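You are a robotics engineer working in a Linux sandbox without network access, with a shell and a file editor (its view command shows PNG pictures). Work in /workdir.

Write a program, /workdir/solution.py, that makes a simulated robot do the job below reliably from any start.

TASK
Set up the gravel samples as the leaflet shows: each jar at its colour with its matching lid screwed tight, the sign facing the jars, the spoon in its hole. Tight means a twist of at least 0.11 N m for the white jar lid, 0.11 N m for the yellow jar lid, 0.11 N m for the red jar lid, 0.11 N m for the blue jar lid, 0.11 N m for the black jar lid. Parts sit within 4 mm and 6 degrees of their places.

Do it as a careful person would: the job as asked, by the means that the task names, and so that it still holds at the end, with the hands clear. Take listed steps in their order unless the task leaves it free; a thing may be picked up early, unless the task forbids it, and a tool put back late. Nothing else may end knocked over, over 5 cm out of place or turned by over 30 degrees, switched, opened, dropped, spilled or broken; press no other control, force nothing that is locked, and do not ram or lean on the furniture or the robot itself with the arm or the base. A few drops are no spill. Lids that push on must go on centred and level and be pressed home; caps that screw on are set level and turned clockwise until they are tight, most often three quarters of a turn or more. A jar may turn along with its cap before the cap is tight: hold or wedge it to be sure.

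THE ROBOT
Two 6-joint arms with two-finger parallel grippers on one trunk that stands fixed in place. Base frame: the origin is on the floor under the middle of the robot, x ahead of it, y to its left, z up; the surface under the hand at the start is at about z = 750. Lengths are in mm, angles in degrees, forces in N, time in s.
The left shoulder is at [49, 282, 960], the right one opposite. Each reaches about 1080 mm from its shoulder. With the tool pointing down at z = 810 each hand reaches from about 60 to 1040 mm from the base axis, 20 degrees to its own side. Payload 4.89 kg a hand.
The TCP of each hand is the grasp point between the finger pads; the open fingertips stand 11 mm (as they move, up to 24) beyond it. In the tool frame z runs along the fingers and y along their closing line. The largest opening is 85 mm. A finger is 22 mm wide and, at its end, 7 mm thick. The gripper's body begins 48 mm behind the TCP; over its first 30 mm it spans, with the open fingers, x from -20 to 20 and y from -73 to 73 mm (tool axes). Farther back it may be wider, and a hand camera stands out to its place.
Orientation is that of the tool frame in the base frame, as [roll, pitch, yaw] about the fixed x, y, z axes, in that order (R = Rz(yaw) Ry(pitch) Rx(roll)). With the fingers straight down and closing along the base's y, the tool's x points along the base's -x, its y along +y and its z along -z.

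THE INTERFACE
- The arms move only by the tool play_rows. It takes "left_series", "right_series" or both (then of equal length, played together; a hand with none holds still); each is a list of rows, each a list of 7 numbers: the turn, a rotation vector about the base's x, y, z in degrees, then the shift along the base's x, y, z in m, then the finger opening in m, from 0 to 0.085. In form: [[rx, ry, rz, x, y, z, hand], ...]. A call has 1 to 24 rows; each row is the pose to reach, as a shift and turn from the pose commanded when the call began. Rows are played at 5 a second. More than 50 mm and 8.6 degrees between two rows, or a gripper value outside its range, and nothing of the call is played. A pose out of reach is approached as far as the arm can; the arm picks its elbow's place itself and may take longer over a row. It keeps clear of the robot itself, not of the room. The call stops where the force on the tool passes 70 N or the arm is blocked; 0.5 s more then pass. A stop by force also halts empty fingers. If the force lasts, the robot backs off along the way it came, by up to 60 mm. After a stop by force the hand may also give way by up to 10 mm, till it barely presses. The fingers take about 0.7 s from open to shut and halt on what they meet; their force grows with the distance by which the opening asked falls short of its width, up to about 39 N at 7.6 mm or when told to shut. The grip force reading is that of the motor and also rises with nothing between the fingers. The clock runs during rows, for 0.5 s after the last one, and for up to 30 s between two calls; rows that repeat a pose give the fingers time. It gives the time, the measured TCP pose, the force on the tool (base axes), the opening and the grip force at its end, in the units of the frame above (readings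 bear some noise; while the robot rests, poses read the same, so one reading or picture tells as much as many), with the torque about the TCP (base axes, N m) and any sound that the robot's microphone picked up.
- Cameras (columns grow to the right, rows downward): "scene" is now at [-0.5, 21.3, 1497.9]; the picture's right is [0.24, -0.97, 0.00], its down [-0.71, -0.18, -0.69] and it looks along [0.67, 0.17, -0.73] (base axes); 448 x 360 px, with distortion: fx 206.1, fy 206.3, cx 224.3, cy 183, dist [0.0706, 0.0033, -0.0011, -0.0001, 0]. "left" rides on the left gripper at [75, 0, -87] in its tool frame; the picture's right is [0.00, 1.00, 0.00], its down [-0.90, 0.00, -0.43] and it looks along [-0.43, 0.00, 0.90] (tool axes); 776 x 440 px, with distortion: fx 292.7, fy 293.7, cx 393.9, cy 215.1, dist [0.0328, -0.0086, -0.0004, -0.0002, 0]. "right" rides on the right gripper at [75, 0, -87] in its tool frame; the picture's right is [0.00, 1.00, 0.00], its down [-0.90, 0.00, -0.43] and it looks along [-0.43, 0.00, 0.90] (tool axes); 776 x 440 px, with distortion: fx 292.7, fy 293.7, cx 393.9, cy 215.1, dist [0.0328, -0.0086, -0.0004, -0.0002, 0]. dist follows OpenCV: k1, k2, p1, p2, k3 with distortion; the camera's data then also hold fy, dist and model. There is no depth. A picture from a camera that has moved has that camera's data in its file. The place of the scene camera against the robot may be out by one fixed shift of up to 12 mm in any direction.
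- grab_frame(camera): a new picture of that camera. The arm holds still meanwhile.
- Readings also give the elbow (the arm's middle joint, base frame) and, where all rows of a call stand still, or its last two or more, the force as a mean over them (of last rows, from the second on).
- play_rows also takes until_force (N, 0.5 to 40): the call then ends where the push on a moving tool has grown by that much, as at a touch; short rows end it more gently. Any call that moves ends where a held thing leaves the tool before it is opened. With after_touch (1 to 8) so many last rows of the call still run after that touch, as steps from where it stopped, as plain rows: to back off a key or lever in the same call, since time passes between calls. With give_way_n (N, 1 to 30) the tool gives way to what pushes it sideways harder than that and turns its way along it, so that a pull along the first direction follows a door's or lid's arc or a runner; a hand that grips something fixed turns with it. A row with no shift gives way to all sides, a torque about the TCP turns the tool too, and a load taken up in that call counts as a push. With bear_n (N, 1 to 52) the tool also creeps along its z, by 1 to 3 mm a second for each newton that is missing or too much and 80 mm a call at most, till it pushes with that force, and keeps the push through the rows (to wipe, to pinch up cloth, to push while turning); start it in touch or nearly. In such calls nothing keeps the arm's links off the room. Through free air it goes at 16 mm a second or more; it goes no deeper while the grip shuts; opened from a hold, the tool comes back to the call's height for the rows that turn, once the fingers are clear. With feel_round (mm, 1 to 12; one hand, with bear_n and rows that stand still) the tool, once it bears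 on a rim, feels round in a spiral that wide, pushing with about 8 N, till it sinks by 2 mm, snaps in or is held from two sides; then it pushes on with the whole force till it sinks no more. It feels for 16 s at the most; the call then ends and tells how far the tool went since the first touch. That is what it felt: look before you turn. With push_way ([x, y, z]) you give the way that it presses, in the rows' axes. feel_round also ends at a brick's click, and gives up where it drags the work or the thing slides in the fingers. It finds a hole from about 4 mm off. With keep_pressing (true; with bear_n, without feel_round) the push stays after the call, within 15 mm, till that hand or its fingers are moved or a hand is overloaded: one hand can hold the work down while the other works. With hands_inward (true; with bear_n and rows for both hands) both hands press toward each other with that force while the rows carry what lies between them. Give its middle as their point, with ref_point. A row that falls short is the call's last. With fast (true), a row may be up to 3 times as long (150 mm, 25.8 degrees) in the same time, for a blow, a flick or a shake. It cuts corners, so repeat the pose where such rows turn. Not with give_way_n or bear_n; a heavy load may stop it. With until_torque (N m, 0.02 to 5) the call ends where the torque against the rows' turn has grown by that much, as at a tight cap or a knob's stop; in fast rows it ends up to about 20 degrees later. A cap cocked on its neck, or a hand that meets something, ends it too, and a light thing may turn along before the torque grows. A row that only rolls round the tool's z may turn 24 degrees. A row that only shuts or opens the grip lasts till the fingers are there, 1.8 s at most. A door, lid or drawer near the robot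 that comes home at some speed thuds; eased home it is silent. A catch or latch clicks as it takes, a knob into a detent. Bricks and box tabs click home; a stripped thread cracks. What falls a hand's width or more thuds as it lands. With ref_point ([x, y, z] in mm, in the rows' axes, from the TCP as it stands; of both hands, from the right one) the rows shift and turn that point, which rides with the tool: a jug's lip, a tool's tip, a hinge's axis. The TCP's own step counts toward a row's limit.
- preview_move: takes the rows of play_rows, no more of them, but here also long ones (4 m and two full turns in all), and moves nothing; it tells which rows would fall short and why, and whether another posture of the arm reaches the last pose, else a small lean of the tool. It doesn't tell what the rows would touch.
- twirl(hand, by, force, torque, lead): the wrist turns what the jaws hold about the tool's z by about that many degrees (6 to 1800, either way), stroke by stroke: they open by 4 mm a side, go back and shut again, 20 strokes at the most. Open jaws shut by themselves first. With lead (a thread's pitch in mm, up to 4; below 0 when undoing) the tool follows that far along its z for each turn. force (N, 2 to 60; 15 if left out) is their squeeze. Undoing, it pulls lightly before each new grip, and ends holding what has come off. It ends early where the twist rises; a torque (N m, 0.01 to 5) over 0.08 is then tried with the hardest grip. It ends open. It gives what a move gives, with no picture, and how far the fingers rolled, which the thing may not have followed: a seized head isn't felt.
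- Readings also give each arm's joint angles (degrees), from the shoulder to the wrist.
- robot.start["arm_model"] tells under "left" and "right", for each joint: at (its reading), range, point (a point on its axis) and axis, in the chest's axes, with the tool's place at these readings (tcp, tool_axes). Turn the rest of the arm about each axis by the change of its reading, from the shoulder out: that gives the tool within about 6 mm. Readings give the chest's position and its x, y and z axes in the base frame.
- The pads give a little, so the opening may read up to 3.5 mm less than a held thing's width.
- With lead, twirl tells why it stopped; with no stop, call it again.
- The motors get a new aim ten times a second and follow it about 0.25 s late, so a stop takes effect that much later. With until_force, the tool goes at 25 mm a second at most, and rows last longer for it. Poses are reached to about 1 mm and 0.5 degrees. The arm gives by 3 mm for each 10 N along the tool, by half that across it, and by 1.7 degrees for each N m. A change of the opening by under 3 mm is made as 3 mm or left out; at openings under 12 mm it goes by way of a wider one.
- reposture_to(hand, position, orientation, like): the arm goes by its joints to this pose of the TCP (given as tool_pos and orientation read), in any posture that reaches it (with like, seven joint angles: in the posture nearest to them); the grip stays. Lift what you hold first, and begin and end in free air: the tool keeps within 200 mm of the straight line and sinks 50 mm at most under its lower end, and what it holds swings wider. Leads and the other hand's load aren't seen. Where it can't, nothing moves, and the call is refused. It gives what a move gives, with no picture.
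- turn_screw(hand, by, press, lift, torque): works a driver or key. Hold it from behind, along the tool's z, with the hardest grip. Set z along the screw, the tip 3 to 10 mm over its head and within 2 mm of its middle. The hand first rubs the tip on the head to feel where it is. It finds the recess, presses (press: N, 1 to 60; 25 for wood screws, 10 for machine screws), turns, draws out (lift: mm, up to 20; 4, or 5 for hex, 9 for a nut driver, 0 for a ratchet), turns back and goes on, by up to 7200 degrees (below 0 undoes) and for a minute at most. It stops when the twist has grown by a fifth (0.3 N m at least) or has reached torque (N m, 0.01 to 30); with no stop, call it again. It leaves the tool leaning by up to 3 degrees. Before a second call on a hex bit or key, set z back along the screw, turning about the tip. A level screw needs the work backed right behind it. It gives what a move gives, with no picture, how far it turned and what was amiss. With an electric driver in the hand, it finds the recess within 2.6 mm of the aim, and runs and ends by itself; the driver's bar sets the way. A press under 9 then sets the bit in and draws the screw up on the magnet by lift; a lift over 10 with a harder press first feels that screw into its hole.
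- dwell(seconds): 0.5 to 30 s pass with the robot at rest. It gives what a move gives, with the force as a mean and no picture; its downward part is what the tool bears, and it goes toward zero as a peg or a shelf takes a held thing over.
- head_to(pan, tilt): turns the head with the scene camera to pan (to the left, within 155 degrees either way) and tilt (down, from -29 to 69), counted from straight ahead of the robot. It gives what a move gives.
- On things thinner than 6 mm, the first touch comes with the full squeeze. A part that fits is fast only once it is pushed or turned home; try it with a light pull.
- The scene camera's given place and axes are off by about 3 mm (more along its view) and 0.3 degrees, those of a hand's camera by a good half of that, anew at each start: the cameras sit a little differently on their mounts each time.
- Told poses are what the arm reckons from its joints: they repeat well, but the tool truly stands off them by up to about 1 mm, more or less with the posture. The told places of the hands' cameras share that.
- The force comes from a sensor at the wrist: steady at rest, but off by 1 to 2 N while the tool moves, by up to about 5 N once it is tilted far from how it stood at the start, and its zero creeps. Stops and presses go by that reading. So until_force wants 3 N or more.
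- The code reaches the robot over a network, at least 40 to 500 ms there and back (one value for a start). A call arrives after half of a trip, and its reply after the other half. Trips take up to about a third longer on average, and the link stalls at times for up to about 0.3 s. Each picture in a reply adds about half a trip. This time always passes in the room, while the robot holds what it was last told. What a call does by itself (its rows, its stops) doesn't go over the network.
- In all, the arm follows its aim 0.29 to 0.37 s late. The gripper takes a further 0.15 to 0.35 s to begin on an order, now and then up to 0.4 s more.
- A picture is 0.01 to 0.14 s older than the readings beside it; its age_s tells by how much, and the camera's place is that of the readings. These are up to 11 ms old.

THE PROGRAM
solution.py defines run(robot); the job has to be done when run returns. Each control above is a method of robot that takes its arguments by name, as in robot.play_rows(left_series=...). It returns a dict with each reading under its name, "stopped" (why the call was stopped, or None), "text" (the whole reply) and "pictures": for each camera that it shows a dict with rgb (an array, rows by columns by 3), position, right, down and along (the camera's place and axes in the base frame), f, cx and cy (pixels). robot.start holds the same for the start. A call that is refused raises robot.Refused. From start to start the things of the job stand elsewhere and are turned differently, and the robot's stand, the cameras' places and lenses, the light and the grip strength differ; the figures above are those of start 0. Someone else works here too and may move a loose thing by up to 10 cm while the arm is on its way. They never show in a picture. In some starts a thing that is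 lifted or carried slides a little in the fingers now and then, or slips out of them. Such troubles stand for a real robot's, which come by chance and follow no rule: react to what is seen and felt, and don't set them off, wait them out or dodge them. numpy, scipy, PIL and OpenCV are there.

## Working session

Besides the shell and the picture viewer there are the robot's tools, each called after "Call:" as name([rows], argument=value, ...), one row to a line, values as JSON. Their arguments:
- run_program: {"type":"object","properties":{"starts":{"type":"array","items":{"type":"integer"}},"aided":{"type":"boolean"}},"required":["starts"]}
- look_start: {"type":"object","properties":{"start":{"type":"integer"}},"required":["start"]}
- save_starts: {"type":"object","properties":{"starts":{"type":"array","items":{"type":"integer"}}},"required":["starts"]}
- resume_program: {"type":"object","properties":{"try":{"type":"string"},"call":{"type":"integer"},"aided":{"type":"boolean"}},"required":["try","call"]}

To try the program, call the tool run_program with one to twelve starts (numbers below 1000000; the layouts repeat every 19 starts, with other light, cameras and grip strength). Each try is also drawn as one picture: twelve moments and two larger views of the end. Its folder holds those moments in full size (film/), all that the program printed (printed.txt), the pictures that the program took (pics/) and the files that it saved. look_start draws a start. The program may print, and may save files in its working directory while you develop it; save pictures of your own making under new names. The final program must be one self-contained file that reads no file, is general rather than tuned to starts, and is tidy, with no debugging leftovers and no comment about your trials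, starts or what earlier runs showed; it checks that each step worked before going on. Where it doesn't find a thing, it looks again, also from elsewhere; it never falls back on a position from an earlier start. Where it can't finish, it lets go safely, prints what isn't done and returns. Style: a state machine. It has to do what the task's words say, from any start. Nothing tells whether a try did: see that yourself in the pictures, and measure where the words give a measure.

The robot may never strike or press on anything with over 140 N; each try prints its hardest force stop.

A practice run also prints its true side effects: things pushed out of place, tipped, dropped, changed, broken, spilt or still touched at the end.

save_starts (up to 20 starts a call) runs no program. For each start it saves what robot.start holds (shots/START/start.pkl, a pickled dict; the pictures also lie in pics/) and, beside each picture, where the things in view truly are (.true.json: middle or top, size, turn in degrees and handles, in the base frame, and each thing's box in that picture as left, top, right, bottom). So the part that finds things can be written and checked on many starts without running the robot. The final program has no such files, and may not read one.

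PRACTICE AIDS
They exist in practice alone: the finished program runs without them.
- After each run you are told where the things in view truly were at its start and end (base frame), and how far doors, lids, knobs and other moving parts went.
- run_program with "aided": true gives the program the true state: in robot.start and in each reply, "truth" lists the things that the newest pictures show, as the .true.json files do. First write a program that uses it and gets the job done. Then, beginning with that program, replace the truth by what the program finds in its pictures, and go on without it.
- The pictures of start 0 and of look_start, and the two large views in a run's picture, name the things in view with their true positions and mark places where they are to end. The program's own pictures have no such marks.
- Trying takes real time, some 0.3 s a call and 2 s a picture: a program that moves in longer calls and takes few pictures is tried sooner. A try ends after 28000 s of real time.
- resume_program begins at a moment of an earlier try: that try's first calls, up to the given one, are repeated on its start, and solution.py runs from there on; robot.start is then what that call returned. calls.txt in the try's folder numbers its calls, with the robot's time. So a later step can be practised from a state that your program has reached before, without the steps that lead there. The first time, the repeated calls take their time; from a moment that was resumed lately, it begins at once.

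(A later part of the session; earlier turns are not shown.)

Call:
run_program(starts=[77,78,79,80,81,82,83,84,85,86,87,88], aided=false)

```text
start 77: the program ran to its end; ended at 801 s after 365 calls; force stops 1, the hardest at 70 N; side effects: none; picture: runs/039_start77/film.png
truly, at the start (base frame, mm): wooden sample stand middle [849.0, -47.0, 764.0], turned 94.0 degrees; white gravel jar middle [878.0, 159.0, 789.0], turned -89.0 degrees; yellow gravel jar middle [752.0, 293.0, 789.0], turned -89.0 degrees; red gravel jar middle [815.0, 226.0, 789.0], turned -89.0 degrees; blue gravel jar middle [754.0, 157.0, 789.0], turned -89.0 degrees; black gravel jar middle [876.0, 295.0, 789.0], turned -89.0 degrees; gravel sign middle [888.0, -302.0, 816.0], turned -93.0 degrees; green sample spoon middle [875.0, -404.0, 806.0], turned -93.0 degrees; white jar lid middle [737.0, -313.0, 761.0], turned -93.0 degrees; yellow jar lid middle [733.0, -381.0, 761.0], turned -93.0 degrees; red jar lid middle [803.0, -352.0, 761.0], turned -93.0 degrees; blue jar lid middle [808.0, -278.0, 761.0], turned -93.0 degrees; black jar lid middle [741.0, -246.0, 761.0], turned -93.0 degrees; lid tray middle [805.0, -318.0, 760.0], turned -93.0 degrees; jar tray middle [815.0, 226.0, 756.0], turned -89.0 degrees; tare key middle [994.0, -465.0, 777.0], slid to -0.0 (shut 0.0, open 2.0)
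truly, at the end (base frame, mm): wooden sample stand middle [723.0, -60.0, 764.0], turned -90.0 degrees; white gravel jar middle [718.0, 37.0, 793.0], turned -106.0 degrees; yellow gravel jar middle [718.0, -11.0, 793.0], turned -107.0 degrees; red gravel jar middle [718.0, -59.0, 793.0], turned -98.0 degrees; blue gravel jar middle [718.0, -107.0, 793.0], turned -111.0 degrees; black gravel jar middle [718.0, -155.0, 793.0], turned -97.0 degrees; gravel sign middle [754.0, -60.0, 820.0], turned -90.0 degrees; green sample spoon middle [755.0, -168.0, 810.0], turned -90.0 degrees; white jar lid middle [718.0, 37.0, 825.0], turned 176.0 degrees; yellow jar lid middle [718.0, -11.0, 825.0], turned 173.0 degrees; red jar lid middle [718.0, -59.0, 825.0], turned -178.0 degrees; blue jar lid middle [718.0, -107.0, 825.0], turned 169.0 degrees; black jar lid middle [718.0, -155.0, 825.0], turned 163.0 degrees; lid tray middle [802.0, -317.0, 760.0], turned -94.0 degrees; jar tray middle [815.0, 226.0, 756.0], turned -89.0 degrees
truly, parts that move: tare key slides from 0 (shut) to 2 (open) mm: -0 at the start, -0 to -0 on the way, -0 at the end; on/off key slides from 0 (shut) to 2 (open) mm: -0 at the start, -0 to -0 on the way, -0 at the end; tape roll turns from 0 (shut) to 360 (open) degrees: 0 at the start, 0 to 0 on the way, 0 at the end; right near flap turns from 90 (shut) to 0 (open) degrees: 0.1 at the start, 0.1 to 0.1 on the way, 0.1 at the end
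All parts are in place.

start 78: the program ran to its end; ended at 700 s after 356 calls; force stops 0; side effects: none; picture: runs/039_start78/film.png
truly, at the start (base frame, mm): wooden sample stand middle [781.0, -3.0, 764.0], turned 180.0 degrees; white gravel jar middle [839.0, 151.0, 789.0], turned -94.0 degrees; yellow gravel jar middle [723.0, 295.0, 789.0], turned -94.0 degrees; red gravel jar middle [781.0, 223.0, 789.0], turned -94.0 degrees; blue gravel jar middle [715.0, 159.0, 789.0], turned -94.0 degrees; black gravel jar middle [847.0, 287.0, 789.0], turned -94.0 degrees; gravel sign middle [833.0, -277.0, 816.0], turned -89.0 degrees; green sample spoon middle [829.0, -379.0, 806.0], turned -89.0 degrees; white jar lid middle [684.0, -301.0, 761.0], turned -89.0 degrees; yellow jar lid middle [686.0, -369.0, 761.0], turned -89.0 degrees; red jar lid middle [753.0, -334.0, 761.0], turned -89.0 degrees; blue jar lid middle [751.0, -259.0, 761.0], turned -89.0 degrees; black jar lid middle [683.0, -233.0, 761.0], turned -89.0 degrees; lid tray middle [752.0, -299.0, 760.0], turned -89.0 degrees; jar tray middle [781.0, 223.0, 756.0], turned -94.0 degrees; tare key middle [944.0, -415.0, 777.0], slid to -0.0 (shut 0.0, open 2.0)
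truly, at the end (base frame, mm): wooden sample stand middle [674.0, -47.0, 764.0], turned -90.0 degrees; white gravel jar middle [669.0, 50.0, 793.0], turned -94.0 degrees; yellow gravel jar middle [669.0, 1.0, 793.0], turned -94.0 degrees; red gravel jar middle [669.0, -46.0, 793.0], turned -99.0 degrees; blue gravel jar middle [669.0, -95.0, 793.0], turned -93.0 degrees; black gravel jar middle [668.0, -142.0, 793.0], turned -105.0 degrees; gravel sign middle [706.0, -47.0, 820.0], turned -90.0 degrees; green sample spoon middle [706.0, -155.0, 810.0], turned -90.0 degrees; white jar lid middle [669.0, 50.0, 825.0], turned -174.0 degrees; yellow jar lid middle [669.0, 1.0, 825.0], turned 166.0 degrees; red jar lid middle [669.0, -46.0, 825.0], turned 178.0 degrees; blue jar lid middle [669.0, -95.0, 825.0], turned -174.0 degrees; black jar lid middle [668.0, -142.0, 825.0], turned 155.0 degrees; lid tray middle [753.0, -299.0, 760.0], turned -88.0 degrees; jar tray middle [781.0, 223.0, 756.0], turned -94.0 degrees
truly, parts that move: tare key slides from 0 (shut) to 2 (open) mm: -0 at the start, -0 to -0 on the way, -0 at the end; on/off key slides from 0 (shut) to 2 (open) mm: -0 at the start, -0 to -0 on the way, -0 at the end; tape roll turns from 0 (shut) to 360 (open) degrees: 0 at the start, 0 to 0 on the way, 0 at the end
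All parts are in place.

start 79: the program ran to its end; ended at 762 s after 378 calls; force stops 0; side effects: none; picture: runs/039_start79/film.png
truly, at the start (base frame, mm): wooden sample stand middle [895.0, -13.0, 764.0], turned 111.0 degrees; white gravel jar middle [882.0, 202.0, 789.0], turned -90.0 degrees; yellow gravel jar middle [758.0, 338.0, 789.0], turned -90.0 degrees; red gravel jar middle [820.0, 270.0, 789.0], turned -90.0 degrees; blue gravel jar middle [758.0, 202.0, 789.0], turned -90.0 degrees; black gravel jar middle [882.0, 338.0, 789.0], turned -90.0 degrees; gravel sign middle [889.0, -260.0, 816.0], turned -93.0 degrees; green sample spoon middle [877.0, -362.0, 806.0], turned -93.0 degrees; white jar lid middle [738.0, -273.0, 761.0], turned -93.0 degrees; yellow jar lid middle [735.0, -340.0, 761.0], turned -93.0 degrees; red jar lid middle [805.0, -311.0, 761.0], turned -93.0 degrees; blue jar lid middle [808.0, -236.0, 761.0], turned -93.0 degrees; black jar lid middle [742.0, -205.0, 761.0], turned -93.0 degrees; lid tray middle [806.0, -276.0, 760.0], turned -93.0 degrees; jar tray middle [820.0, 270.0, 756.0], turned -90.0 degrees
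truly, at the end (base frame, mm): wooden sample stand middle [736.0, -19.0, 764.0], turned -92.0 degrees; white gravel jar middle [734.0, 78.0, 793.0], turned -106.0 degrees; yellow gravel jar middle [732.0, 30.0, 793.0], turned -90.0 degrees; red gravel jar middle [730.0, -18.0, 793.0], turned -97.0 degrees; blue gravel jar middle [729.0, -66.0, 793.0], turned -94.0 degrees; black gravel jar middle [727.0, -115.0, 793.0], turned -94.0 degrees; gravel sign middle [767.0, -20.0, 820.0], turned -92.0 degrees; green sample spoon middle [764.0, -128.0, 810.0], turned -93.0 degrees; white jar lid middle [734.0, 78.0, 825.0], turned 173.0 degrees; yellow jar lid middle [732.0, 30.0, 825.0], turned -176.0 degrees; red jar lid middle [730.0, -18.0, 825.0], turned -178.0 degrees; blue jar lid middle [729.0, -66.0, 825.0], turned -175.0 degrees; black jar lid middle [727.0, -115.0, 825.0], turned 167.0 degrees; lid tray middle [807.0, -276.0, 760.0], turned -93.0 degrees; jar tray middle [820.0, 270.0, 756.0], turned -90.0 degrees
truly, parts that move: on/off key slides from 0 (shut) to 2 (open) mm: -0 at the start, -0 to -0 on the way, -0 at the end; tare key slides from 0 (shut) to 2 (open) mm: -0 at the start, -0 to -0 on the way, -0 at the end; tape roll turns from 0 (shut) to 360 (open) degrees: 0 at the start, 0 to 0 on the way, 0 at the end
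All parts are in place.

start 80: the program ran to its end; ended at 887 s after 397 calls; force stops 0; side effects: none; picture: runs/039_start80/film.png
truly, at the start (base frame, mm): wooden sample stand middle [887.0, 109.0, 764.0], turned 120.0 degrees; white gravel jar middle [969.0, 341.0, 789.0], turned -95.0 degrees; yellow gravel jar middle [857.0, 487.0, 789.0], turned -95.0 degrees; red gravel jar middle [913.0, 414.0, 789.0], turned -95.0 degrees; blue gravel jar middle [845.0, 352.0, 789.0], turned -95.0 degrees; black gravel jar middle [981.0, 476.0, 789.0], turned -95.0 degrees; gravel sign middle [946.0, -135.0, 816.0], turned -89.0 degrees; green sample spoon middle [941.0, -238.0, 806.0], turned -89.0 degrees; white jar lid middle [797.0, -157.0, 761.0], turned -89.0 degrees; yellow jar lid middle [798.0, -225.0, 761.0], turned -89.0 degrees; red jar lid middle [866.0, -191.0, 761.0], turned -89.0 degrees; blue jar lid middle [865.0, -116.0, 761.0], turned -89.0 degrees; black jar lid middle [796.0, -89.0, 761.0], turned -89.0 degrees; lid tray middle [865.0, -156.0, 760.0], turned -89.0 degrees
truly, at the end (base frame, mm): wooden sample stand middle [770.0, 93.0, 764.0], turned -90.0 degrees; white gravel jar middle [765.0, 189.0, 793.0], turned -155.0 degrees; yellow gravel jar middle [764.0, 142.0, 793.0], turned -98.0 degrees; red gravel jar middle [764.0, 94.0, 793.0], turned -88.0 degrees; blue gravel jar middle [764.0, 46.0, 793.0], turned -97.0 degrees; black gravel jar middle [764.0, -1.0, 793.0], turned -171.0 degrees; gravel sign middle [802.0, 94.0, 820.0], turned -91.0 degrees; green sample spoon middle [802.0, -15.0, 810.0], turned -91.0 degrees; white jar lid middle [765.0, 189.0, 825.0], turned 105.0 degrees; yellow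 jar lid middle [764.0, 142.0, 825.0], turned 144.0 degrees; red jar lid middle [764.0, 94.0, 825.0], turned -157.0 degrees; blue jar lid middle [764.0, 46.0, 825.0], turned -177.0 degrees; black jar lid middle [764.0, -1.0, 825.0], turned 150.0 degrees; jar tray middle [913.0, 414.0, 756.0], turned -95.0 degrees
truly, parts that move: tare key slides from 0 (shut) to 2 (open) mm: -0 at the start, -0 to -0 on the way, -0 at the end; on/off key slides from 0 (shut) to 2 (open) mm: -0 at the start, -0 to -0 on the way, -0 at the end; tape roll turns from 0 (shut) to 360 (open) degrees: 0 at the start, 0 to 0 on the way, 0 at the end
insert (sign): it doesn't go in
All parts are in place.

start 81: the program ran to its end; ended at 909 s after 363 calls; force stops 0; side effects: none; picture: runs/039_start81/film.png
truly, at the start (base frame, mm): wooden sample stand middle [782.0, -16.0, 764.0], turned 153.0 degrees; white gravel jar middle [815.0, 192.0, 789.0], turned -90.0 degrees; yellow gravel jar middle [692.0, 329.0, 789.0], turned -90.0 degrees; red gravel jar middle [753.0, 261.0, 789.0], turned -90.0 degrees; blue gravel jar middle [691.0, 193.0, 789.0], turned -90.0 degrees; black gravel jar middle [816.0, 328.0, 789.0], turned -90.0 degrees; gravel sign middle [846.0, -267.0, 816.0], turned -90.0 degrees; green sample spoon middle [839.0, -369.0, 806.0], turned -90.0 degrees; white jar lid middle [696.0, -286.0, 761.0], turned -90.0 degrees; yellow jar lid middle [696.0, -354.0, 761.0], turned -90.0 degrees; red jar lid middle [764.0, -321.0, 761.0], turned -90.0 degrees; blue jar lid middle [765.0, -246.0, 761.0], turned -90.0 degrees; black jar lid middle [697.0, -218.0, 761.0], turned -90.0 degrees; lid tray middle [764.0, -286.0, 760.0], turned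 -90.0 degrees; jar tray middle [753.0, 261.0, 756.0], turned -90.0 degrees
truly, at the end (base frame, mm): wooden sample stand middle [675.0, -36.0, 764.0], turned -90.0 degrees; white gravel jar middle [670.0, 61.0, 793.0], turned -96.0 degrees; yellow gravel jar middle [668.0, 12.0, 793.0], turned -94.0 degrees; red gravel jar middle [669.0, -35.0, 793.0], turned -105.0 degrees; blue gravel jar middle [669.0, -83.0, 793.0], turned -95.0 degrees; black gravel jar middle [667.0, -131.0, 793.0], turned -146.0 degrees; gravel sign middle [709.0, -35.0, 821.0], turned -90.0 degrees; green sample spoon middle [706.0, -144.0, 810.0], turned -90.0 degrees; white jar lid middle [670.0, 61.0, 825.0], turned -176.0 degrees; yellow jar lid middle [668.0, 12.0, 825.0], turned -174.0 degrees; red jar lid middle [669.0, -35.0, 825.0], turned 175.0 degrees; blue jar lid middle [669.0, -83.0, 825.0], turned -175.0 degrees; black jar lid middle [667.0, -131.0, 825.0], turned 159.0 degrees; jar tray middle [753.0, 261.0, 756.0], turned -90.0 degrees; lid tray middle [765.0, -287.0, 760.0], turned -90.0 degrees
truly, parts that move: on/off key slides from 0 (shut) to 2 (open) mm: -0 at the start, -0 to -0 on the way, -0 at the end; tare key slides from 0 (shut) to 2 (open) mm: -0 at the start, -0 to -0 on the way, -0 at the end; tape roll turns from 0 (shut) to 360 (open) degrees: 0 at the start, 0 to 0 on the way, 0 at the end
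All parts are in place.

start 82: the program ran to its end; ended at 803 s after 360 calls; force stops 0; side effects: none; picture: runs/039_start82/film.png
truly, at the start (base frame, mm): wooden sample stand middle [800.0, -27.0, 764.0], turned -137.0 degrees; white gravel jar middle [838.0, 176.0, 789.0], turned -97.0 degrees; yellow gravel jar middle [731.0, 326.0, 789.0], turned -97.0 degrees; red gravel jar middle [784.0, 251.0, 789.0], turned -97.0 degrees; blue gravel jar middle [714.0, 191.0, 789.0], turned -97.0 degrees; black gravel jar middle [854.0, 311.0, 789.0], turned -97.0 degrees; gravel sign middle [851.0, -250.0, 816.0], turned -90.0 degrees; green sample spoon middle [845.0, -352.0, 806.0], turned -90.0 degrees; white jar lid middle [702.0, -270.0, 761.0], turned -90.0 degrees; yellow jar lid middle [702.0, -338.0, 761.0], turned -90.0 degrees; red jar lid middle [770.0, -305.0, 761.0], turned -90.0 degrees; blue jar lid middle [770.0, -230.0, 761.0], turned -90.0 degrees; black jar lid middle [702.0, -202.0, 761.0], turned -90.0 degrees; lid tray middle [770.0, -270.0, 760.0], turned -90.0 degrees; jar tray middle [784.0, 251.0, 756.0], turned -97.0 degrees; tare key middle [944.0, -415.0, 777.0], slid to -0.0 (shut 0.0, open 2.0)
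truly, at the end (base frame, mm): wooden sample stand middle [803.0, -26.0, 764.0], turned -137.0 degrees; white gravel jar middle [869.0, 46.0, 793.0], turned -145.0 degrees; yellow gravel jar middle [835.0, 12.0, 793.0], turned -144.0 degrees; red gravel jar middle [800.0, -21.0, 793.0], turned -141.0 degrees; blue gravel jar middle [764.0, -53.0, 793.0], turned -153.0 degrees; black gravel jar middle [729.0, -86.0, 793.0], turned -142.0 degrees; gravel sign middle [825.0, -49.0, 820.0], turned -137.0 degrees; green sample spoon middle [746.0, -123.0, 810.0], turned -137.0 degrees; white jar lid middle [869.0, 46.0, 825.0], turned 115.0 degrees; yellow jar lid middle [835.0, 12.0, 825.0], turned 137.0 degrees; red jar lid middle [800.0, -21.0, 825.0], turned 140.0 degrees; blue jar lid middle [764.0, -53.0, 825.0], turned 127.0 degrees; black jar lid middle [729.0, -86.0, 825.0], turned 118.0 degrees; lid tray middle [769.0, -270.0, 760.0], turned -90.0 degrees; jar tray middle [784.0, 251.0, 756.0], turned -97.0 degrees
truly, parts that move: tare key slides from 0 (shut) to 2 (open) mm: -0 at the start, -0 to -0 on the way, -0 at the end; on/off key slides from 0 (shut) to 2 (open) mm: -0 at the start, -0 to -0 on the way, -0 at the end
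All parts are in place.

start 83: the program ran to its end; ended at 770 s after 356 calls; force stops 0; side effects: none; picture: runs/039_start83/film.png
truly, at the start (base frame, mm): wooden sample stand middle [776.0, 114.0, 764.0], turned 29.0 degrees; white gravel jar middle [834.0, 319.0, 789.0], turned -101.0 degrees; yellow gravel jar middle [737.0, 476.0, 789.0], turned -101.0 degrees; red gravel jar middle [786.0, 398.0, 789.0], turned -101.0 degrees; blue gravel jar middle [712.0, 342.0, 789.0], turned -101.0 degrees; black gravel jar middle [859.0, 453.0, 789.0], turned -101.0 degrees; gravel sign middle [851.0, -100.0, 816.0], turned -90.0 degrees; green sample spoon middle [845.0, -202.0, 806.0], turned -90.0 degrees; white jar lid middle [702.0, -120.0, 761.0], turned -90.0 degrees; yellow jar lid middle [702.0, -188.0, 761.0], turned -90.0 degrees; red jar lid middle [770.0, -155.0, 761.0], turned -90.0 degrees; blue jar lid middle [770.0, -80.0, 761.0], turned -90.0 degrees; black jar lid middle [702.0, -52.0, 761.0], turned -90.0 degrees; jar tray middle [786.0, 398.0, 756.0], turned -101.0 degrees; lid tray middle [770.0, -120.0, 760.0], turned -90.0 degrees; gravel sample leaflet middle [1060.0, 255.0, 883.0], turned -90.0 degrees
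truly, at the end (base frame, mm): wooden sample stand middle [667.0, 137.0, 764.0], turned -90.0 degrees; white gravel jar middle [660.0, 234.0, 793.0], turned -102.0 degrees; yellow gravel jar middle [660.0, 186.0, 793.0], turned -103.0 degrees; red gravel jar middle [661.0, 138.0, 793.0], turned -96.0 degrees; blue gravel jar middle [661.0, 90.0, 793.0], turned -107.0 degrees; black gravel jar middle [661.0, 42.0, 793.0], turned -101.0 degrees; gravel sign middle [696.0, 137.0, 821.0], turned -90.0 degrees; green sample spoon middle [699.0, 30.0, 810.0], turned -90.0 degrees; white jar lid middle [660.0, 234.0, 825.0], turned 178.0 degrees; yellow jar lid middle [660.0, 186.0, 825.0], turned 157.0 degrees; red jar lid middle [661.0, 138.0, 825.0], turned -177.0 degrees; blue jar lid middle [661.0, 90.0, 825.0], turned 173.0 degrees; black jar lid middle [661.0, 42.0, 825.0], turned 159.0 degrees; jar tray middle [786.0, 397.0, 756.0], turned -101.0 degrees
truly, parts that move: on/off key slides from 0 (shut) to 2 (open) mm: -0 at the start, -0 to -0 on the way, -0 at the end; tare key slides from 0 (shut) to 2 (open) mm: -0 at the start, -0 to -0 on the way, -0 at the end; right near flap turns from 90 (shut) to 0 (open) degrees: 0.1 at the start, 0.1 to 0.1 on the way, 0.1 at the end
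All parts are in place.

start 84: the program ran to its end; ended at 725 s after 353 calls; force stops 0; side effects: none; picture: runs/039_start84/film.png
truly, at the start (base frame, mm): wooden sample stand middle [788.0, 151.0, 764.0], turned -68.0 degrees; white gravel jar middle [832.0, 350.0, 789.0], turned -88.0 degrees; yellow gravel jar middle [704.0, 483.0, 789.0], turned -88.0 degrees; red gravel jar middle [768.0, 417.0, 789.0], turned -88.0 degrees; blue gravel jar middle [708.0, 347.0, 789.0], turned -88.0 degrees; black gravel jar middle [828.0, 486.0, 789.0], turned -88.0 degrees; gravel sign middle [844.0, -103.0, 816.0], turned -92.0 degrees; green sample spoon middle [834.0, -205.0, 806.0], turned -92.0 degrees; white jar lid middle [694.0, -117.0, 761.0], turned -92.0 degrees; yellow jar lid middle [691.0, -185.0, 761.0], turned -92.0 degrees; red jar lid middle [760.0, -155.0, 761.0], turned -92.0 degrees; blue jar lid middle [763.0, -80.0, 761.0], turned -92.0 degrees; black jar lid middle [696.0, -49.0, 761.0], turned -92.0 degrees; jar tray middle [768.0, 417.0, 756.0], turned -88.0 degrees; lid tray middle [762.0, -120.0, 760.0], turned -92.0 degrees
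truly, at the end (base frame, mm): wooden sample stand middle [672.0, 134.0, 764.0], turned -90.0 degrees; white gravel jar middle [667.0, 231.0, 793.0], turned -96.0 degrees; yellow gravel jar middle [667.0, 183.0, 793.0], turned -93.0 degrees; red gravel jar middle [667.0, 135.0, 793.0], turned -94.0 degrees; blue gravel jar middle [667.0, 88.0, 793.0], turned -97.0 degrees; black gravel jar middle [665.0, 39.0, 793.0], turned -94.0 degrees; gravel sign middle [704.0, 135.0, 820.0], turned -90.0 degrees; green sample spoon middle [703.0, 27.0, 810.0], turned -91.0 degrees; white jar lid middle [667.0, 231.0, 825.0], turned -176.0 degrees; yellow jar lid middle [667.0, 183.0, 825.0], turned -174.0 degrees; red jar lid middle [667.0, 135.0, 825.0], turned 145.0 degrees; blue jar lid middle [667.0, 88.0, 825.0], turned -178.0 degrees; black jar lid middle [665.0, 39.0, 825.0], turned 167.0 degrees; jar tray middle [768.0, 416.0, 756.0], turned -88.0 degrees
truly, parts that move: on/off key slides from 0 (shut) to 2 (open) mm: -0 at the start, -0 to -0 on the way, -0 at the end; tare key slides from 0 (shut) to 2 (open) mm: -0 at the start, -0 to -0 on the way, -0 at the end
All parts are in place.

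start 85: the program ran to its end; ended at 294 s after 119 calls; force stops 0; side effects: none; picture: runs/039_start85/film.png
truly, at the start (base frame, mm): wooden sample stand middle [874.0, 100.0, 764.0], turned -133.0 degrees; white gravel jar middle [929.0, 305.0, 789.0], turned -85.0 degrees; yellow gravel jar middle [794.0, 430.0, 789.0], turned -85.0 degrees; red gravel jar middle [861.0, 368.0, 789.0], turned -85.0 degrees; blue gravel jar middle [805.0, 295.0, 789.0], turned -85.0 degrees; black gravel jar middle [917.0, 441.0, 789.0], turned -85.0 degrees; gravel sign middle [901.0, -150.0, 816.0], turned -90.0 degrees; green sample spoon middle [895.0, -252.0, 806.0], turned -90.0 degrees; white jar lid middle [752.0, -170.0, 761.0], turned -90.0 degrees; yellow jar lid middle [752.0, -238.0, 761.0], turned -90.0 degrees; red jar lid middle [820.0, -205.0, 761.0], turned -90.0 degrees; blue jar lid middle [820.0, -130.0, 761.0], turned -90.0 degrees; black jar lid middle [752.0, -102.0, 761.0], turned -90.0 degrees; lid tray middle [820.0, -170.0, 760.0], turned -90.0 degrees; jar tray middle [861.0, 368.0, 756.0], turned -85.0 degrees; tare key middle [994.0, -315.0, 777.0], slid to -0.0 (shut 0.0, open 2.0)
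truly, at the end (base frame, mm): wooden sample stand middle [723.0, 82.0, 764.0], turned -90.0 degrees; white gravel jar middle [929.0, 305.0, 789.0], turned -85.0 degrees; yellow gravel jar middle [794.0, 430.0, 789.0], turned -85.0 degrees; red gravel jar middle [861.0, 368.0, 789.0], turned -85.0 degrees; blue gravel jar middle [864.0, 309.0, 773.0], turned -76.0 degrees; black gravel jar middle [717.0, -15.0, 793.0], turned -89.0 degrees; gravel sign middle [901.0, -150.0, 816.0], turned -90.0 degrees; green sample spoon middle [895.0, -252.0, 806.0], turned -90.0 degrees; white jar lid middle [752.0, -170.0, 761.0], turned -90.0 degrees; yellow jar lid middle [752.0, -238.0, 761.0], turned -90.0 degrees; red jar lid middle [820.0, -205.0, 761.0], turned -90.0 degrees; blue jar lid middle [820.0, -130.0, 761.0], turned -90.0 degrees; black jar lid middle [752.0, -102.0, 761.0], turned -90.0 degrees; jar tray middle [861.0, 368.0, 756.0], turned -85.0 degrees
truly, parts that move: tare key slides from 0 (shut) to 2 (open) mm: -0 at the start, -0 to -0 on the way, -0 at the end; on/off key slides from 0 (shut) to 2 (open) mm: -0 at the start, -0 to -0 on the way, -0 at the end
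carry (blue jar): the left hand was stopped: stopped in row 7 (left hand): the held thing left the tool; the commanded pose is now the measured one
grasp (blue jar): it isn't between the fingers
grasp (blue jar): it isn't between the fingers
Not done: blue jar, red jar, yellow jar, white jar, white lid, yellow lid, red lid, blue lid, black lid, sign, spoon

start 86: the program ran to its end; ended at 749 s after 355 calls; force stops 0; side effects: none; picture: runs/039_start86/film.png
truly, at the start (base frame, mm): wooden sample stand middle [833.0, 39.0, 764.0], turned 159.0 degrees; white gravel jar middle [928.0, 244.0, 789.0], turned -92.0 degrees; yellow gravel jar middle [808.0, 384.0, 789.0], turned -92.0 degrees; red gravel jar middle [868.0, 314.0, 789.0], turned -92.0 degrees; blue gravel jar middle [804.0, 248.0, 789.0], turned -92.0 degrees; black gravel jar middle [932.0, 380.0, 789.0], turned -92.0 degrees; gravel sign middle [895.0, -204.0, 816.0], turned -93.0 degrees; green sample spoon middle [884.0, -305.0, 806.0], turned -93.0 degrees; white jar lid middle [745.0, -216.0, 761.0], turned -93.0 degrees; yellow jar lid middle [742.0, -284.0, 761.0], turned -93.0 degrees; red jar lid middle [811.0, -255.0, 761.0], turned -93.0 degrees; blue jar lid middle [815.0, -180.0, 761.0], turned -93.0 degrees; black jar lid middle [749.0, -148.0, 761.0], turned -93.0 degrees; lid tray middle [813.0, -220.0, 760.0], turned -93.0 degrees; jar tray middle [868.0, 314.0, 756.0], turned -92.0 degrees; tare key middle [994.0, -365.0, 777.0], slid to -0.0 (shut 0.0, open 2.0)
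truly, at the end (base frame, mm): wooden sample stand middle [724.0, 34.0, 764.0], turned -90.0 degrees; white gravel jar middle [719.0, 131.0, 793.0], turned -98.0 degrees; yellow gravel jar middle [718.0, 82.0, 793.0], turned -94.0 degrees; red gravel jar middle [719.0, 35.0, 793.0], turned -97.0 degrees; blue gravel jar middle [717.0, -14.0, 793.0], turned -95.0 degrees; black gravel jar middle [718.0, -61.0, 793.0], turned -99.0 degrees; gravel sign middle [756.0, 35.0, 820.0], turned -90.0 degrees; green sample spoon middle [756.0, -74.0, 810.0], turned -91.0 degrees; white jar lid middle [719.0, 131.0, 825.0], turned -177.0 degrees; yellow jar lid middle [718.0, 82.0, 825.0], turned -174.0 degrees; red jar lid middle [719.0, 35.0, 825.0], turned -178.0 degrees; blue jar lid middle [717.0, -14.0, 825.0], turned -175.0 degrees; black jar lid middle [718.0, -61.0, 825.0], turned 160.0 degrees; lid tray middle [812.0, -220.0, 760.0], turned -93.0 degrees; jar tray middle [868.0, 314.0, 756.0], turned -92.0 degrees
truly, parts that move: tare key slides from 0 (shut) to 2 (open) mm: -0 at the start, -0 to -0 on the way, -0 at the end; on/off key slides from 0 (shut) to 2 (open) mm: -0 at the start, -0 to -0 on the way, -0 at the end; right near flap turns from 90 (shut) to 0 (open) degrees: 0.1 at the start, 0.1 to 0.1 on the way, 0.1 at the end; tape roll turns from 0 (shut) to 360 (open) degrees: 0 at the start, 0 to 0 on the way, 0 at the end
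All parts are in place.

start 87: the program ran to its end; ended at 821 s after 383 calls; force stops 1, the hardest at 70 N; side effects: none; picture: runs/039_start87/film.png
truly, at the start (base frame, mm): wooden sample stand middle [849.0, 40.0, 764.0], turned -2.0 degrees; white gravel jar middle [902.0, 233.0, 789.0], turned -83.0 degrees; yellow gravel jar middle [763.0, 353.0, 789.0], turned -83.0 degrees; red gravel jar middle [832.0, 293.0, 789.0], turned -83.0 degrees; blue gravel jar middle [779.0, 218.0, 789.0], turned -83.0 degrees; black gravel jar middle [886.0, 368.0, 789.0], turned -83.0 degrees; gravel sign middle [889.0, -158.0, 816.0], turned -91.0 degrees; green sample spoon middle [880.0, -260.0, 806.0], turned -91.0 degrees; white jar lid middle [739.0, -175.0, 761.0], turned -91.0 degrees; yellow jar lid middle [738.0, -243.0, 761.0], turned -91.0 degrees; red jar lid middle [806.0, -211.0, 761.0], turned -91.0 degrees; blue jar lid middle [808.0, -136.0, 761.0], turned -91.0 degrees; black jar lid middle [740.0, -107.0, 761.0], turned -91.0 degrees; jar tray middle [832.0, 293.0, 756.0], turned -83.0 degrees; lid tray middle [807.0, -176.0, 760.0], turned -91.0 degrees
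truly, at the end (base frame, mm): wooden sample stand middle [792.0, 54.0, 764.0], turned -141.0 degrees; white gravel jar middle [861.0, 119.0, 793.0], turned -147.0 degrees; yellow gravel jar middle [827.0, 89.0, 793.0], turned -156.0 degrees; red gravel jar middle [788.0, 60.0, 793.0], turned -152.0 degrees; blue gravel jar middle [750.0, 30.0, 793.0], turned -155.0 degrees; black gravel jar middle [713.0, 0.0, 793.0], turned -158.0 degrees; gravel sign middle [813.0, 28.0, 821.0], turned -141.0 degrees; green sample spoon middle [728.0, -39.0, 810.0], turned -141.0 degrees; white jar lid middle [861.0, 119.0, 825.0], turned 93.0 degrees; yellow jar lid middle [827.0, 89.0, 825.0], turned 82.0 degrees; red jar lid middle [788.0, 60.0, 825.0], turned 127.0 degrees; blue jar lid middle [750.0, 30.0, 825.0], turned 126.0 degrees; black jar lid middle [713.0, 0.0, 825.0], turned 102.0 degrees; jar tray middle [832.0, 293.0, 756.0], turned -83.0 degrees; lid tray middle [804.0, -176.0, 760.0], turned -91.0 degrees
truly, parts that move: on/off key slides from 0 (shut) to 2 (open) mm: -0 at the start, -0 to -0 on the way, -0 at the end; tare key slides from 0 (shut) to 2 (open) mm: -0 at the start, -0 to -0 on the way, -0 at the end
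All parts are in place.

start 88: the program ran to its end; ended at 882 s after 368 calls; force stops 0; side effects: none; picture: runs/039_start88/film.png
truly, at the start (base frame, mm): wooden sample stand middle [799.0, 6.0, 764.0], turned -25.0 degrees; white gravel jar middle [836.0, 167.0, 789.0], turned -88.0 degrees; yellow gravel jar middle [707.0, 299.0, 789.0], turned -88.0 degrees; red gravel jar middle [771.0, 233.0, 789.0], turned -88.0 degrees; blue gravel jar middle [712.0, 163.0, 789.0], turned -88.0 degrees; black gravel jar middle [831.0, 303.0, 789.0], turned -88.0 degrees; gravel sign middle [831.0, -262.0, 816.0], turned -88.0 degrees; green sample spoon middle [829.0, -364.0, 806.0], turned -88.0 degrees; white jar lid middle [682.0, -288.0, 761.0], turned -88.0 degrees; yellow jar lid middle [685.0, -356.0, 761.0], turned -88.0 degrees; red jar lid middle [752.0, -320.0, 761.0], turned -88.0 degrees; blue jar lid middle [749.0, -246.0, 761.0], turned -88.0 degrees; black jar lid middle [679.0, -220.0, 761.0], turned -88.0 degrees; jar tray middle [771.0, 233.0, 756.0], turned -88.0 degrees; lid tray middle [750.0, -286.0, 760.0], turned -88.0 degrees
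truly, at the end (base frame, mm): wooden sample stand middle [667.0, -34.0, 764.0], turned -90.0 degrees; white gravel jar middle [660.0, 62.0, 793.0], turned -96.0 degrees; yellow gravel jar middle [662.0, 15.0, 793.0], turned -96.0 degrees; red gravel jar middle [662.0, -33.0, 793.0], turned -109.0 degrees; blue gravel jar middle [662.0, -81.0, 793.0], turned -96.0 degrees; black gravel jar middle [662.0, -129.0, 793.0], turned -99.0 degrees; gravel sign middle [698.0, -34.0, 820.0], turned -90.0 degrees; green sample spoon middle [699.0, -142.0, 810.0], turned -90.0 degrees; white jar lid middle [660.0, 62.0, 825.0], turned -178.0 degrees; yellow jar lid middle [662.0, 15.0, 825.0], turned -176.0 degrees; red jar lid middle [662.0, -33.0, 825.0], turned 170.0 degrees; blue jar lid middle [662.0, -81.0, 825.0], turned -177.0 degrees; black jar lid middle [662.0, -129.0, 825.0], turned 161.0 degrees; lid tray middle [751.0, -286.0, 760.0], turned -87.0 degrees; jar tray middle [771.0, 233.0, 756.0], turned -88.0 degrees
truly, parts that move: on/off key slides from 0 (shut) to 2 (open) mm: -0 at the start, -0 to -0 on the way, -0 at the end; tare key slides from 0 (shut) to 2 (open) mm: -0 at the start, -0 to -0 on the way, -0 at the end; tape roll turns from 0 (shut) to 360 (open) degrees: 0 at the start, 0 to 0 on the way, 0 at the end
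All parts are in place.
```

View /workdir/runs/039_start85/film.png

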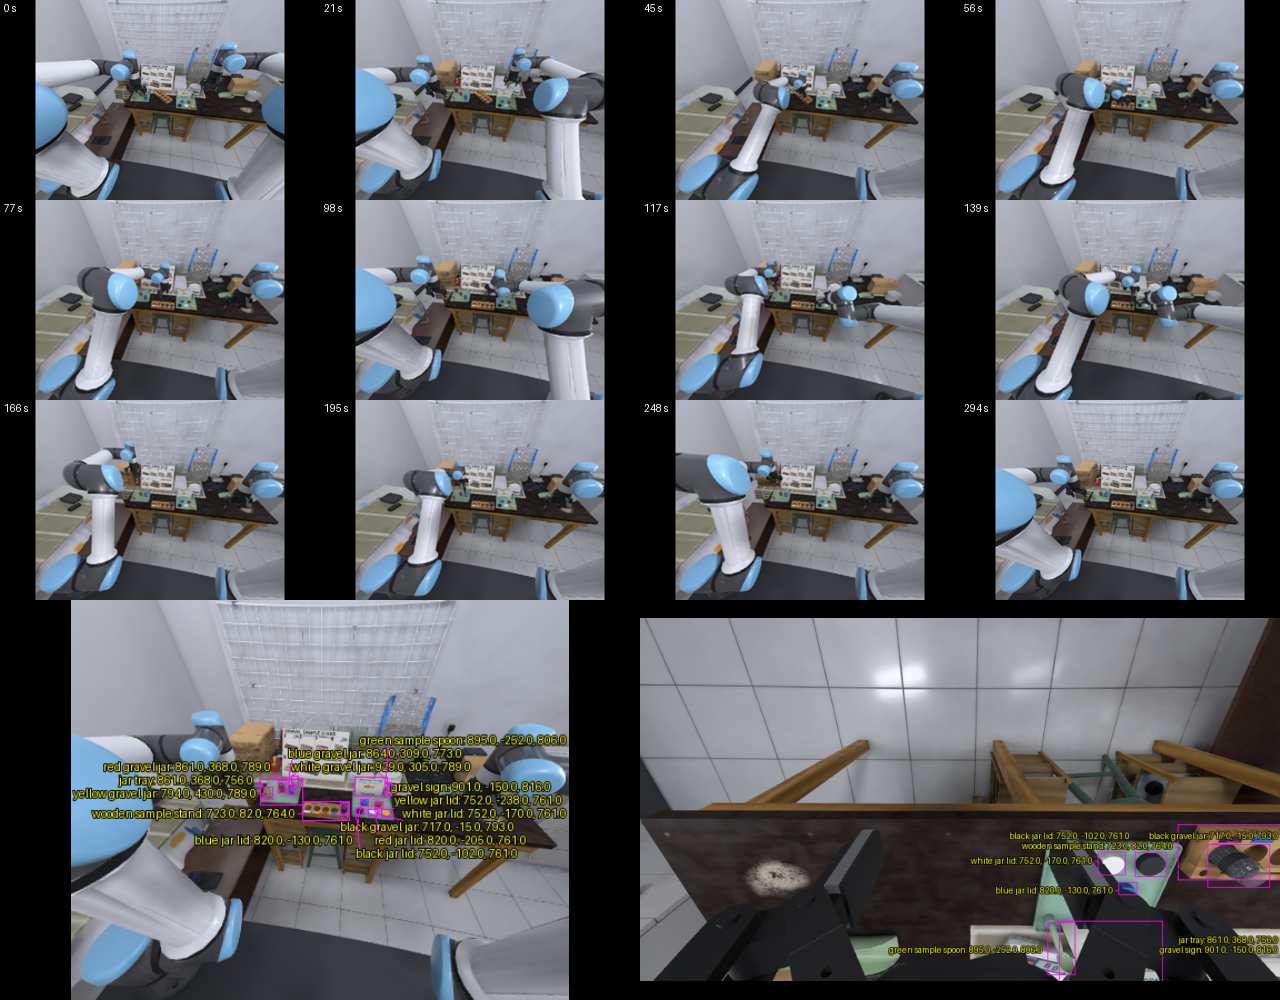

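```bash
cd /workdir && cp solution.py /tmp/solution_039.py && rm -rf /tmp/dev_bak_039 && cp -r dev /tmp/dev_bak_039; ls runs/039_start85 runs/039_start85/pics | head -90; sed -n 55,80p runs/039_start85/calls.txt | cut -c1-220
```

```text
runs/039_start85:
calls.txt
film
film.png
pics
printed.txt
solution.py

runs/039_start85/pics:
000_left.json
000_left.png
000_right.json
000_right.png
000_scene.json
000_scene.png
002_left.json
002_left.png
005_left.json
005_left.png
009_right.json
009_right.png
012_right.json
012_right.png
014_right.json
014_right.png
019_left.json
019_left.png
021_left.json
021_left.png
032_left.json
032_left.png
037_left.json
037_left.png
039_left.json
039_left.png
042_left.json
042_left.png
044_left.json
044_left.png
048_right.json
048_right.png
051_right.json
051_right.png
053_right.json
053_right.png
056_right.json
056_right.png
061_left.json
061_left.png
065_left.json
065_left.png
072_left.json
072_left.png
073_right.json
073_right.png
080_right.json
080_right.png
083_left.json
083_left.png
087_left.json
087_left.png
095_left.json
095_left.png
098_left.json
098_left.png
101_left.json
101_left.png
103_left.json
103_left.png
105_left.json
105_left.png
108_left.json
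108_left.png
110_left.json
110_left.png
112_left.json
112_left.png
115_left.json
115_left.png
117_left.json
117_left.png
119_left.json
119_left.png
122_left.json
122_left.png
125_left.json
125_left.png
130_left.json
130_left.png
132_left.json
55 123.8 s grab_frame
56 130.6 s play_rows
57 135.2 s play_rows
58 137.1 s play_rows
59 139.5 s play_rows
60 139.6 s grab_frame
61 141.2 s play_rows
62 144.6 s play_rows
63 144.8 s grab_frame
64 146.2 s play_rows
65 148.8 s play_rows
66 148.9 s grab_frame
67 150.9 s play_rows
68 152.5 s play_rows
69 154.6 s play_rows
70 157.4 s play_rows
71 159.0 s play_rows
72 163.1 s play_rows
73 163.2 s grab_frame
74 166.1 s play_rows
75 166.2 s grab_frame
76 175.5 s play_rows
77 175.6 s grab_frame
78 181.1 s play_rows
79 181.2 s grab_frame
80 184.1 s play_rows
```

```bash
cd /workdir && python3 - <<'E'
from PIL import Image
r='runs/039_start85/pics/'
ims=[Image.open(r+n+'_left.png') for n in ('087','095','098','101')]
W,H=ims[0].size
m=Image.new('RGB',(2*W,2*H))
for i,im in enumerate(ims): m.paste(im,((i%2)*W,(i//2)*H))
m.save('/tmp/m85.png')
E
grep -h "left the tool\|slipped" runs/*/printed.txt | cut -c1-60 | sort | uniq -c | sort -rn | head -20; grep -l "left the tool\|slipped" runs/*/printed.txt
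```

```text
      2 screw (black lid): the right hand was stopped: stopped in ro
      2 carry (blue jar): the left hand was stopped: stopped in row 
      2 arrange (stand): the right hand was stopped: stopped in row 
      2 arrange (stand): the left hand was stopped: stopped in row 4
      1 screw (yellow lid): the right hand was stopped: stopped in r
      1 screw (white lid): the right hand was stopped: stopped in ro
      1 carry (yellow jar): the left hand was stopped: stopped in ro
      1 carry (white jar): the left hand was stopped: stopped in row
      1 carry (sign): the right hand was stopped: stopped in row 5 (
      1 carry (red jar): the left hand was stopped: stopped in row 6
      1 carry (red jar): the left hand was stopped: stopped in row 4
      1 carry (black jar): the left hand was stopped: stopped in row
runs/013_start0/printed.txt
runs/019_start10/printed.txt
runs/019_start11/printed.txt
runs/020_start22/printed.txt
runs/022_start27/printed.txt
runs/022_start28/printed.txt
runs/022_start35/printed.txt
runs/028_start40/printed.txt
runs/028_start46/printed.txt
runs/029_start58/printed.txt
runs/029_start60/printed.txt
runs/038_start64/printed.txt
runs/038_start69/printed.txt
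runs/039_start85/printed.txt
```

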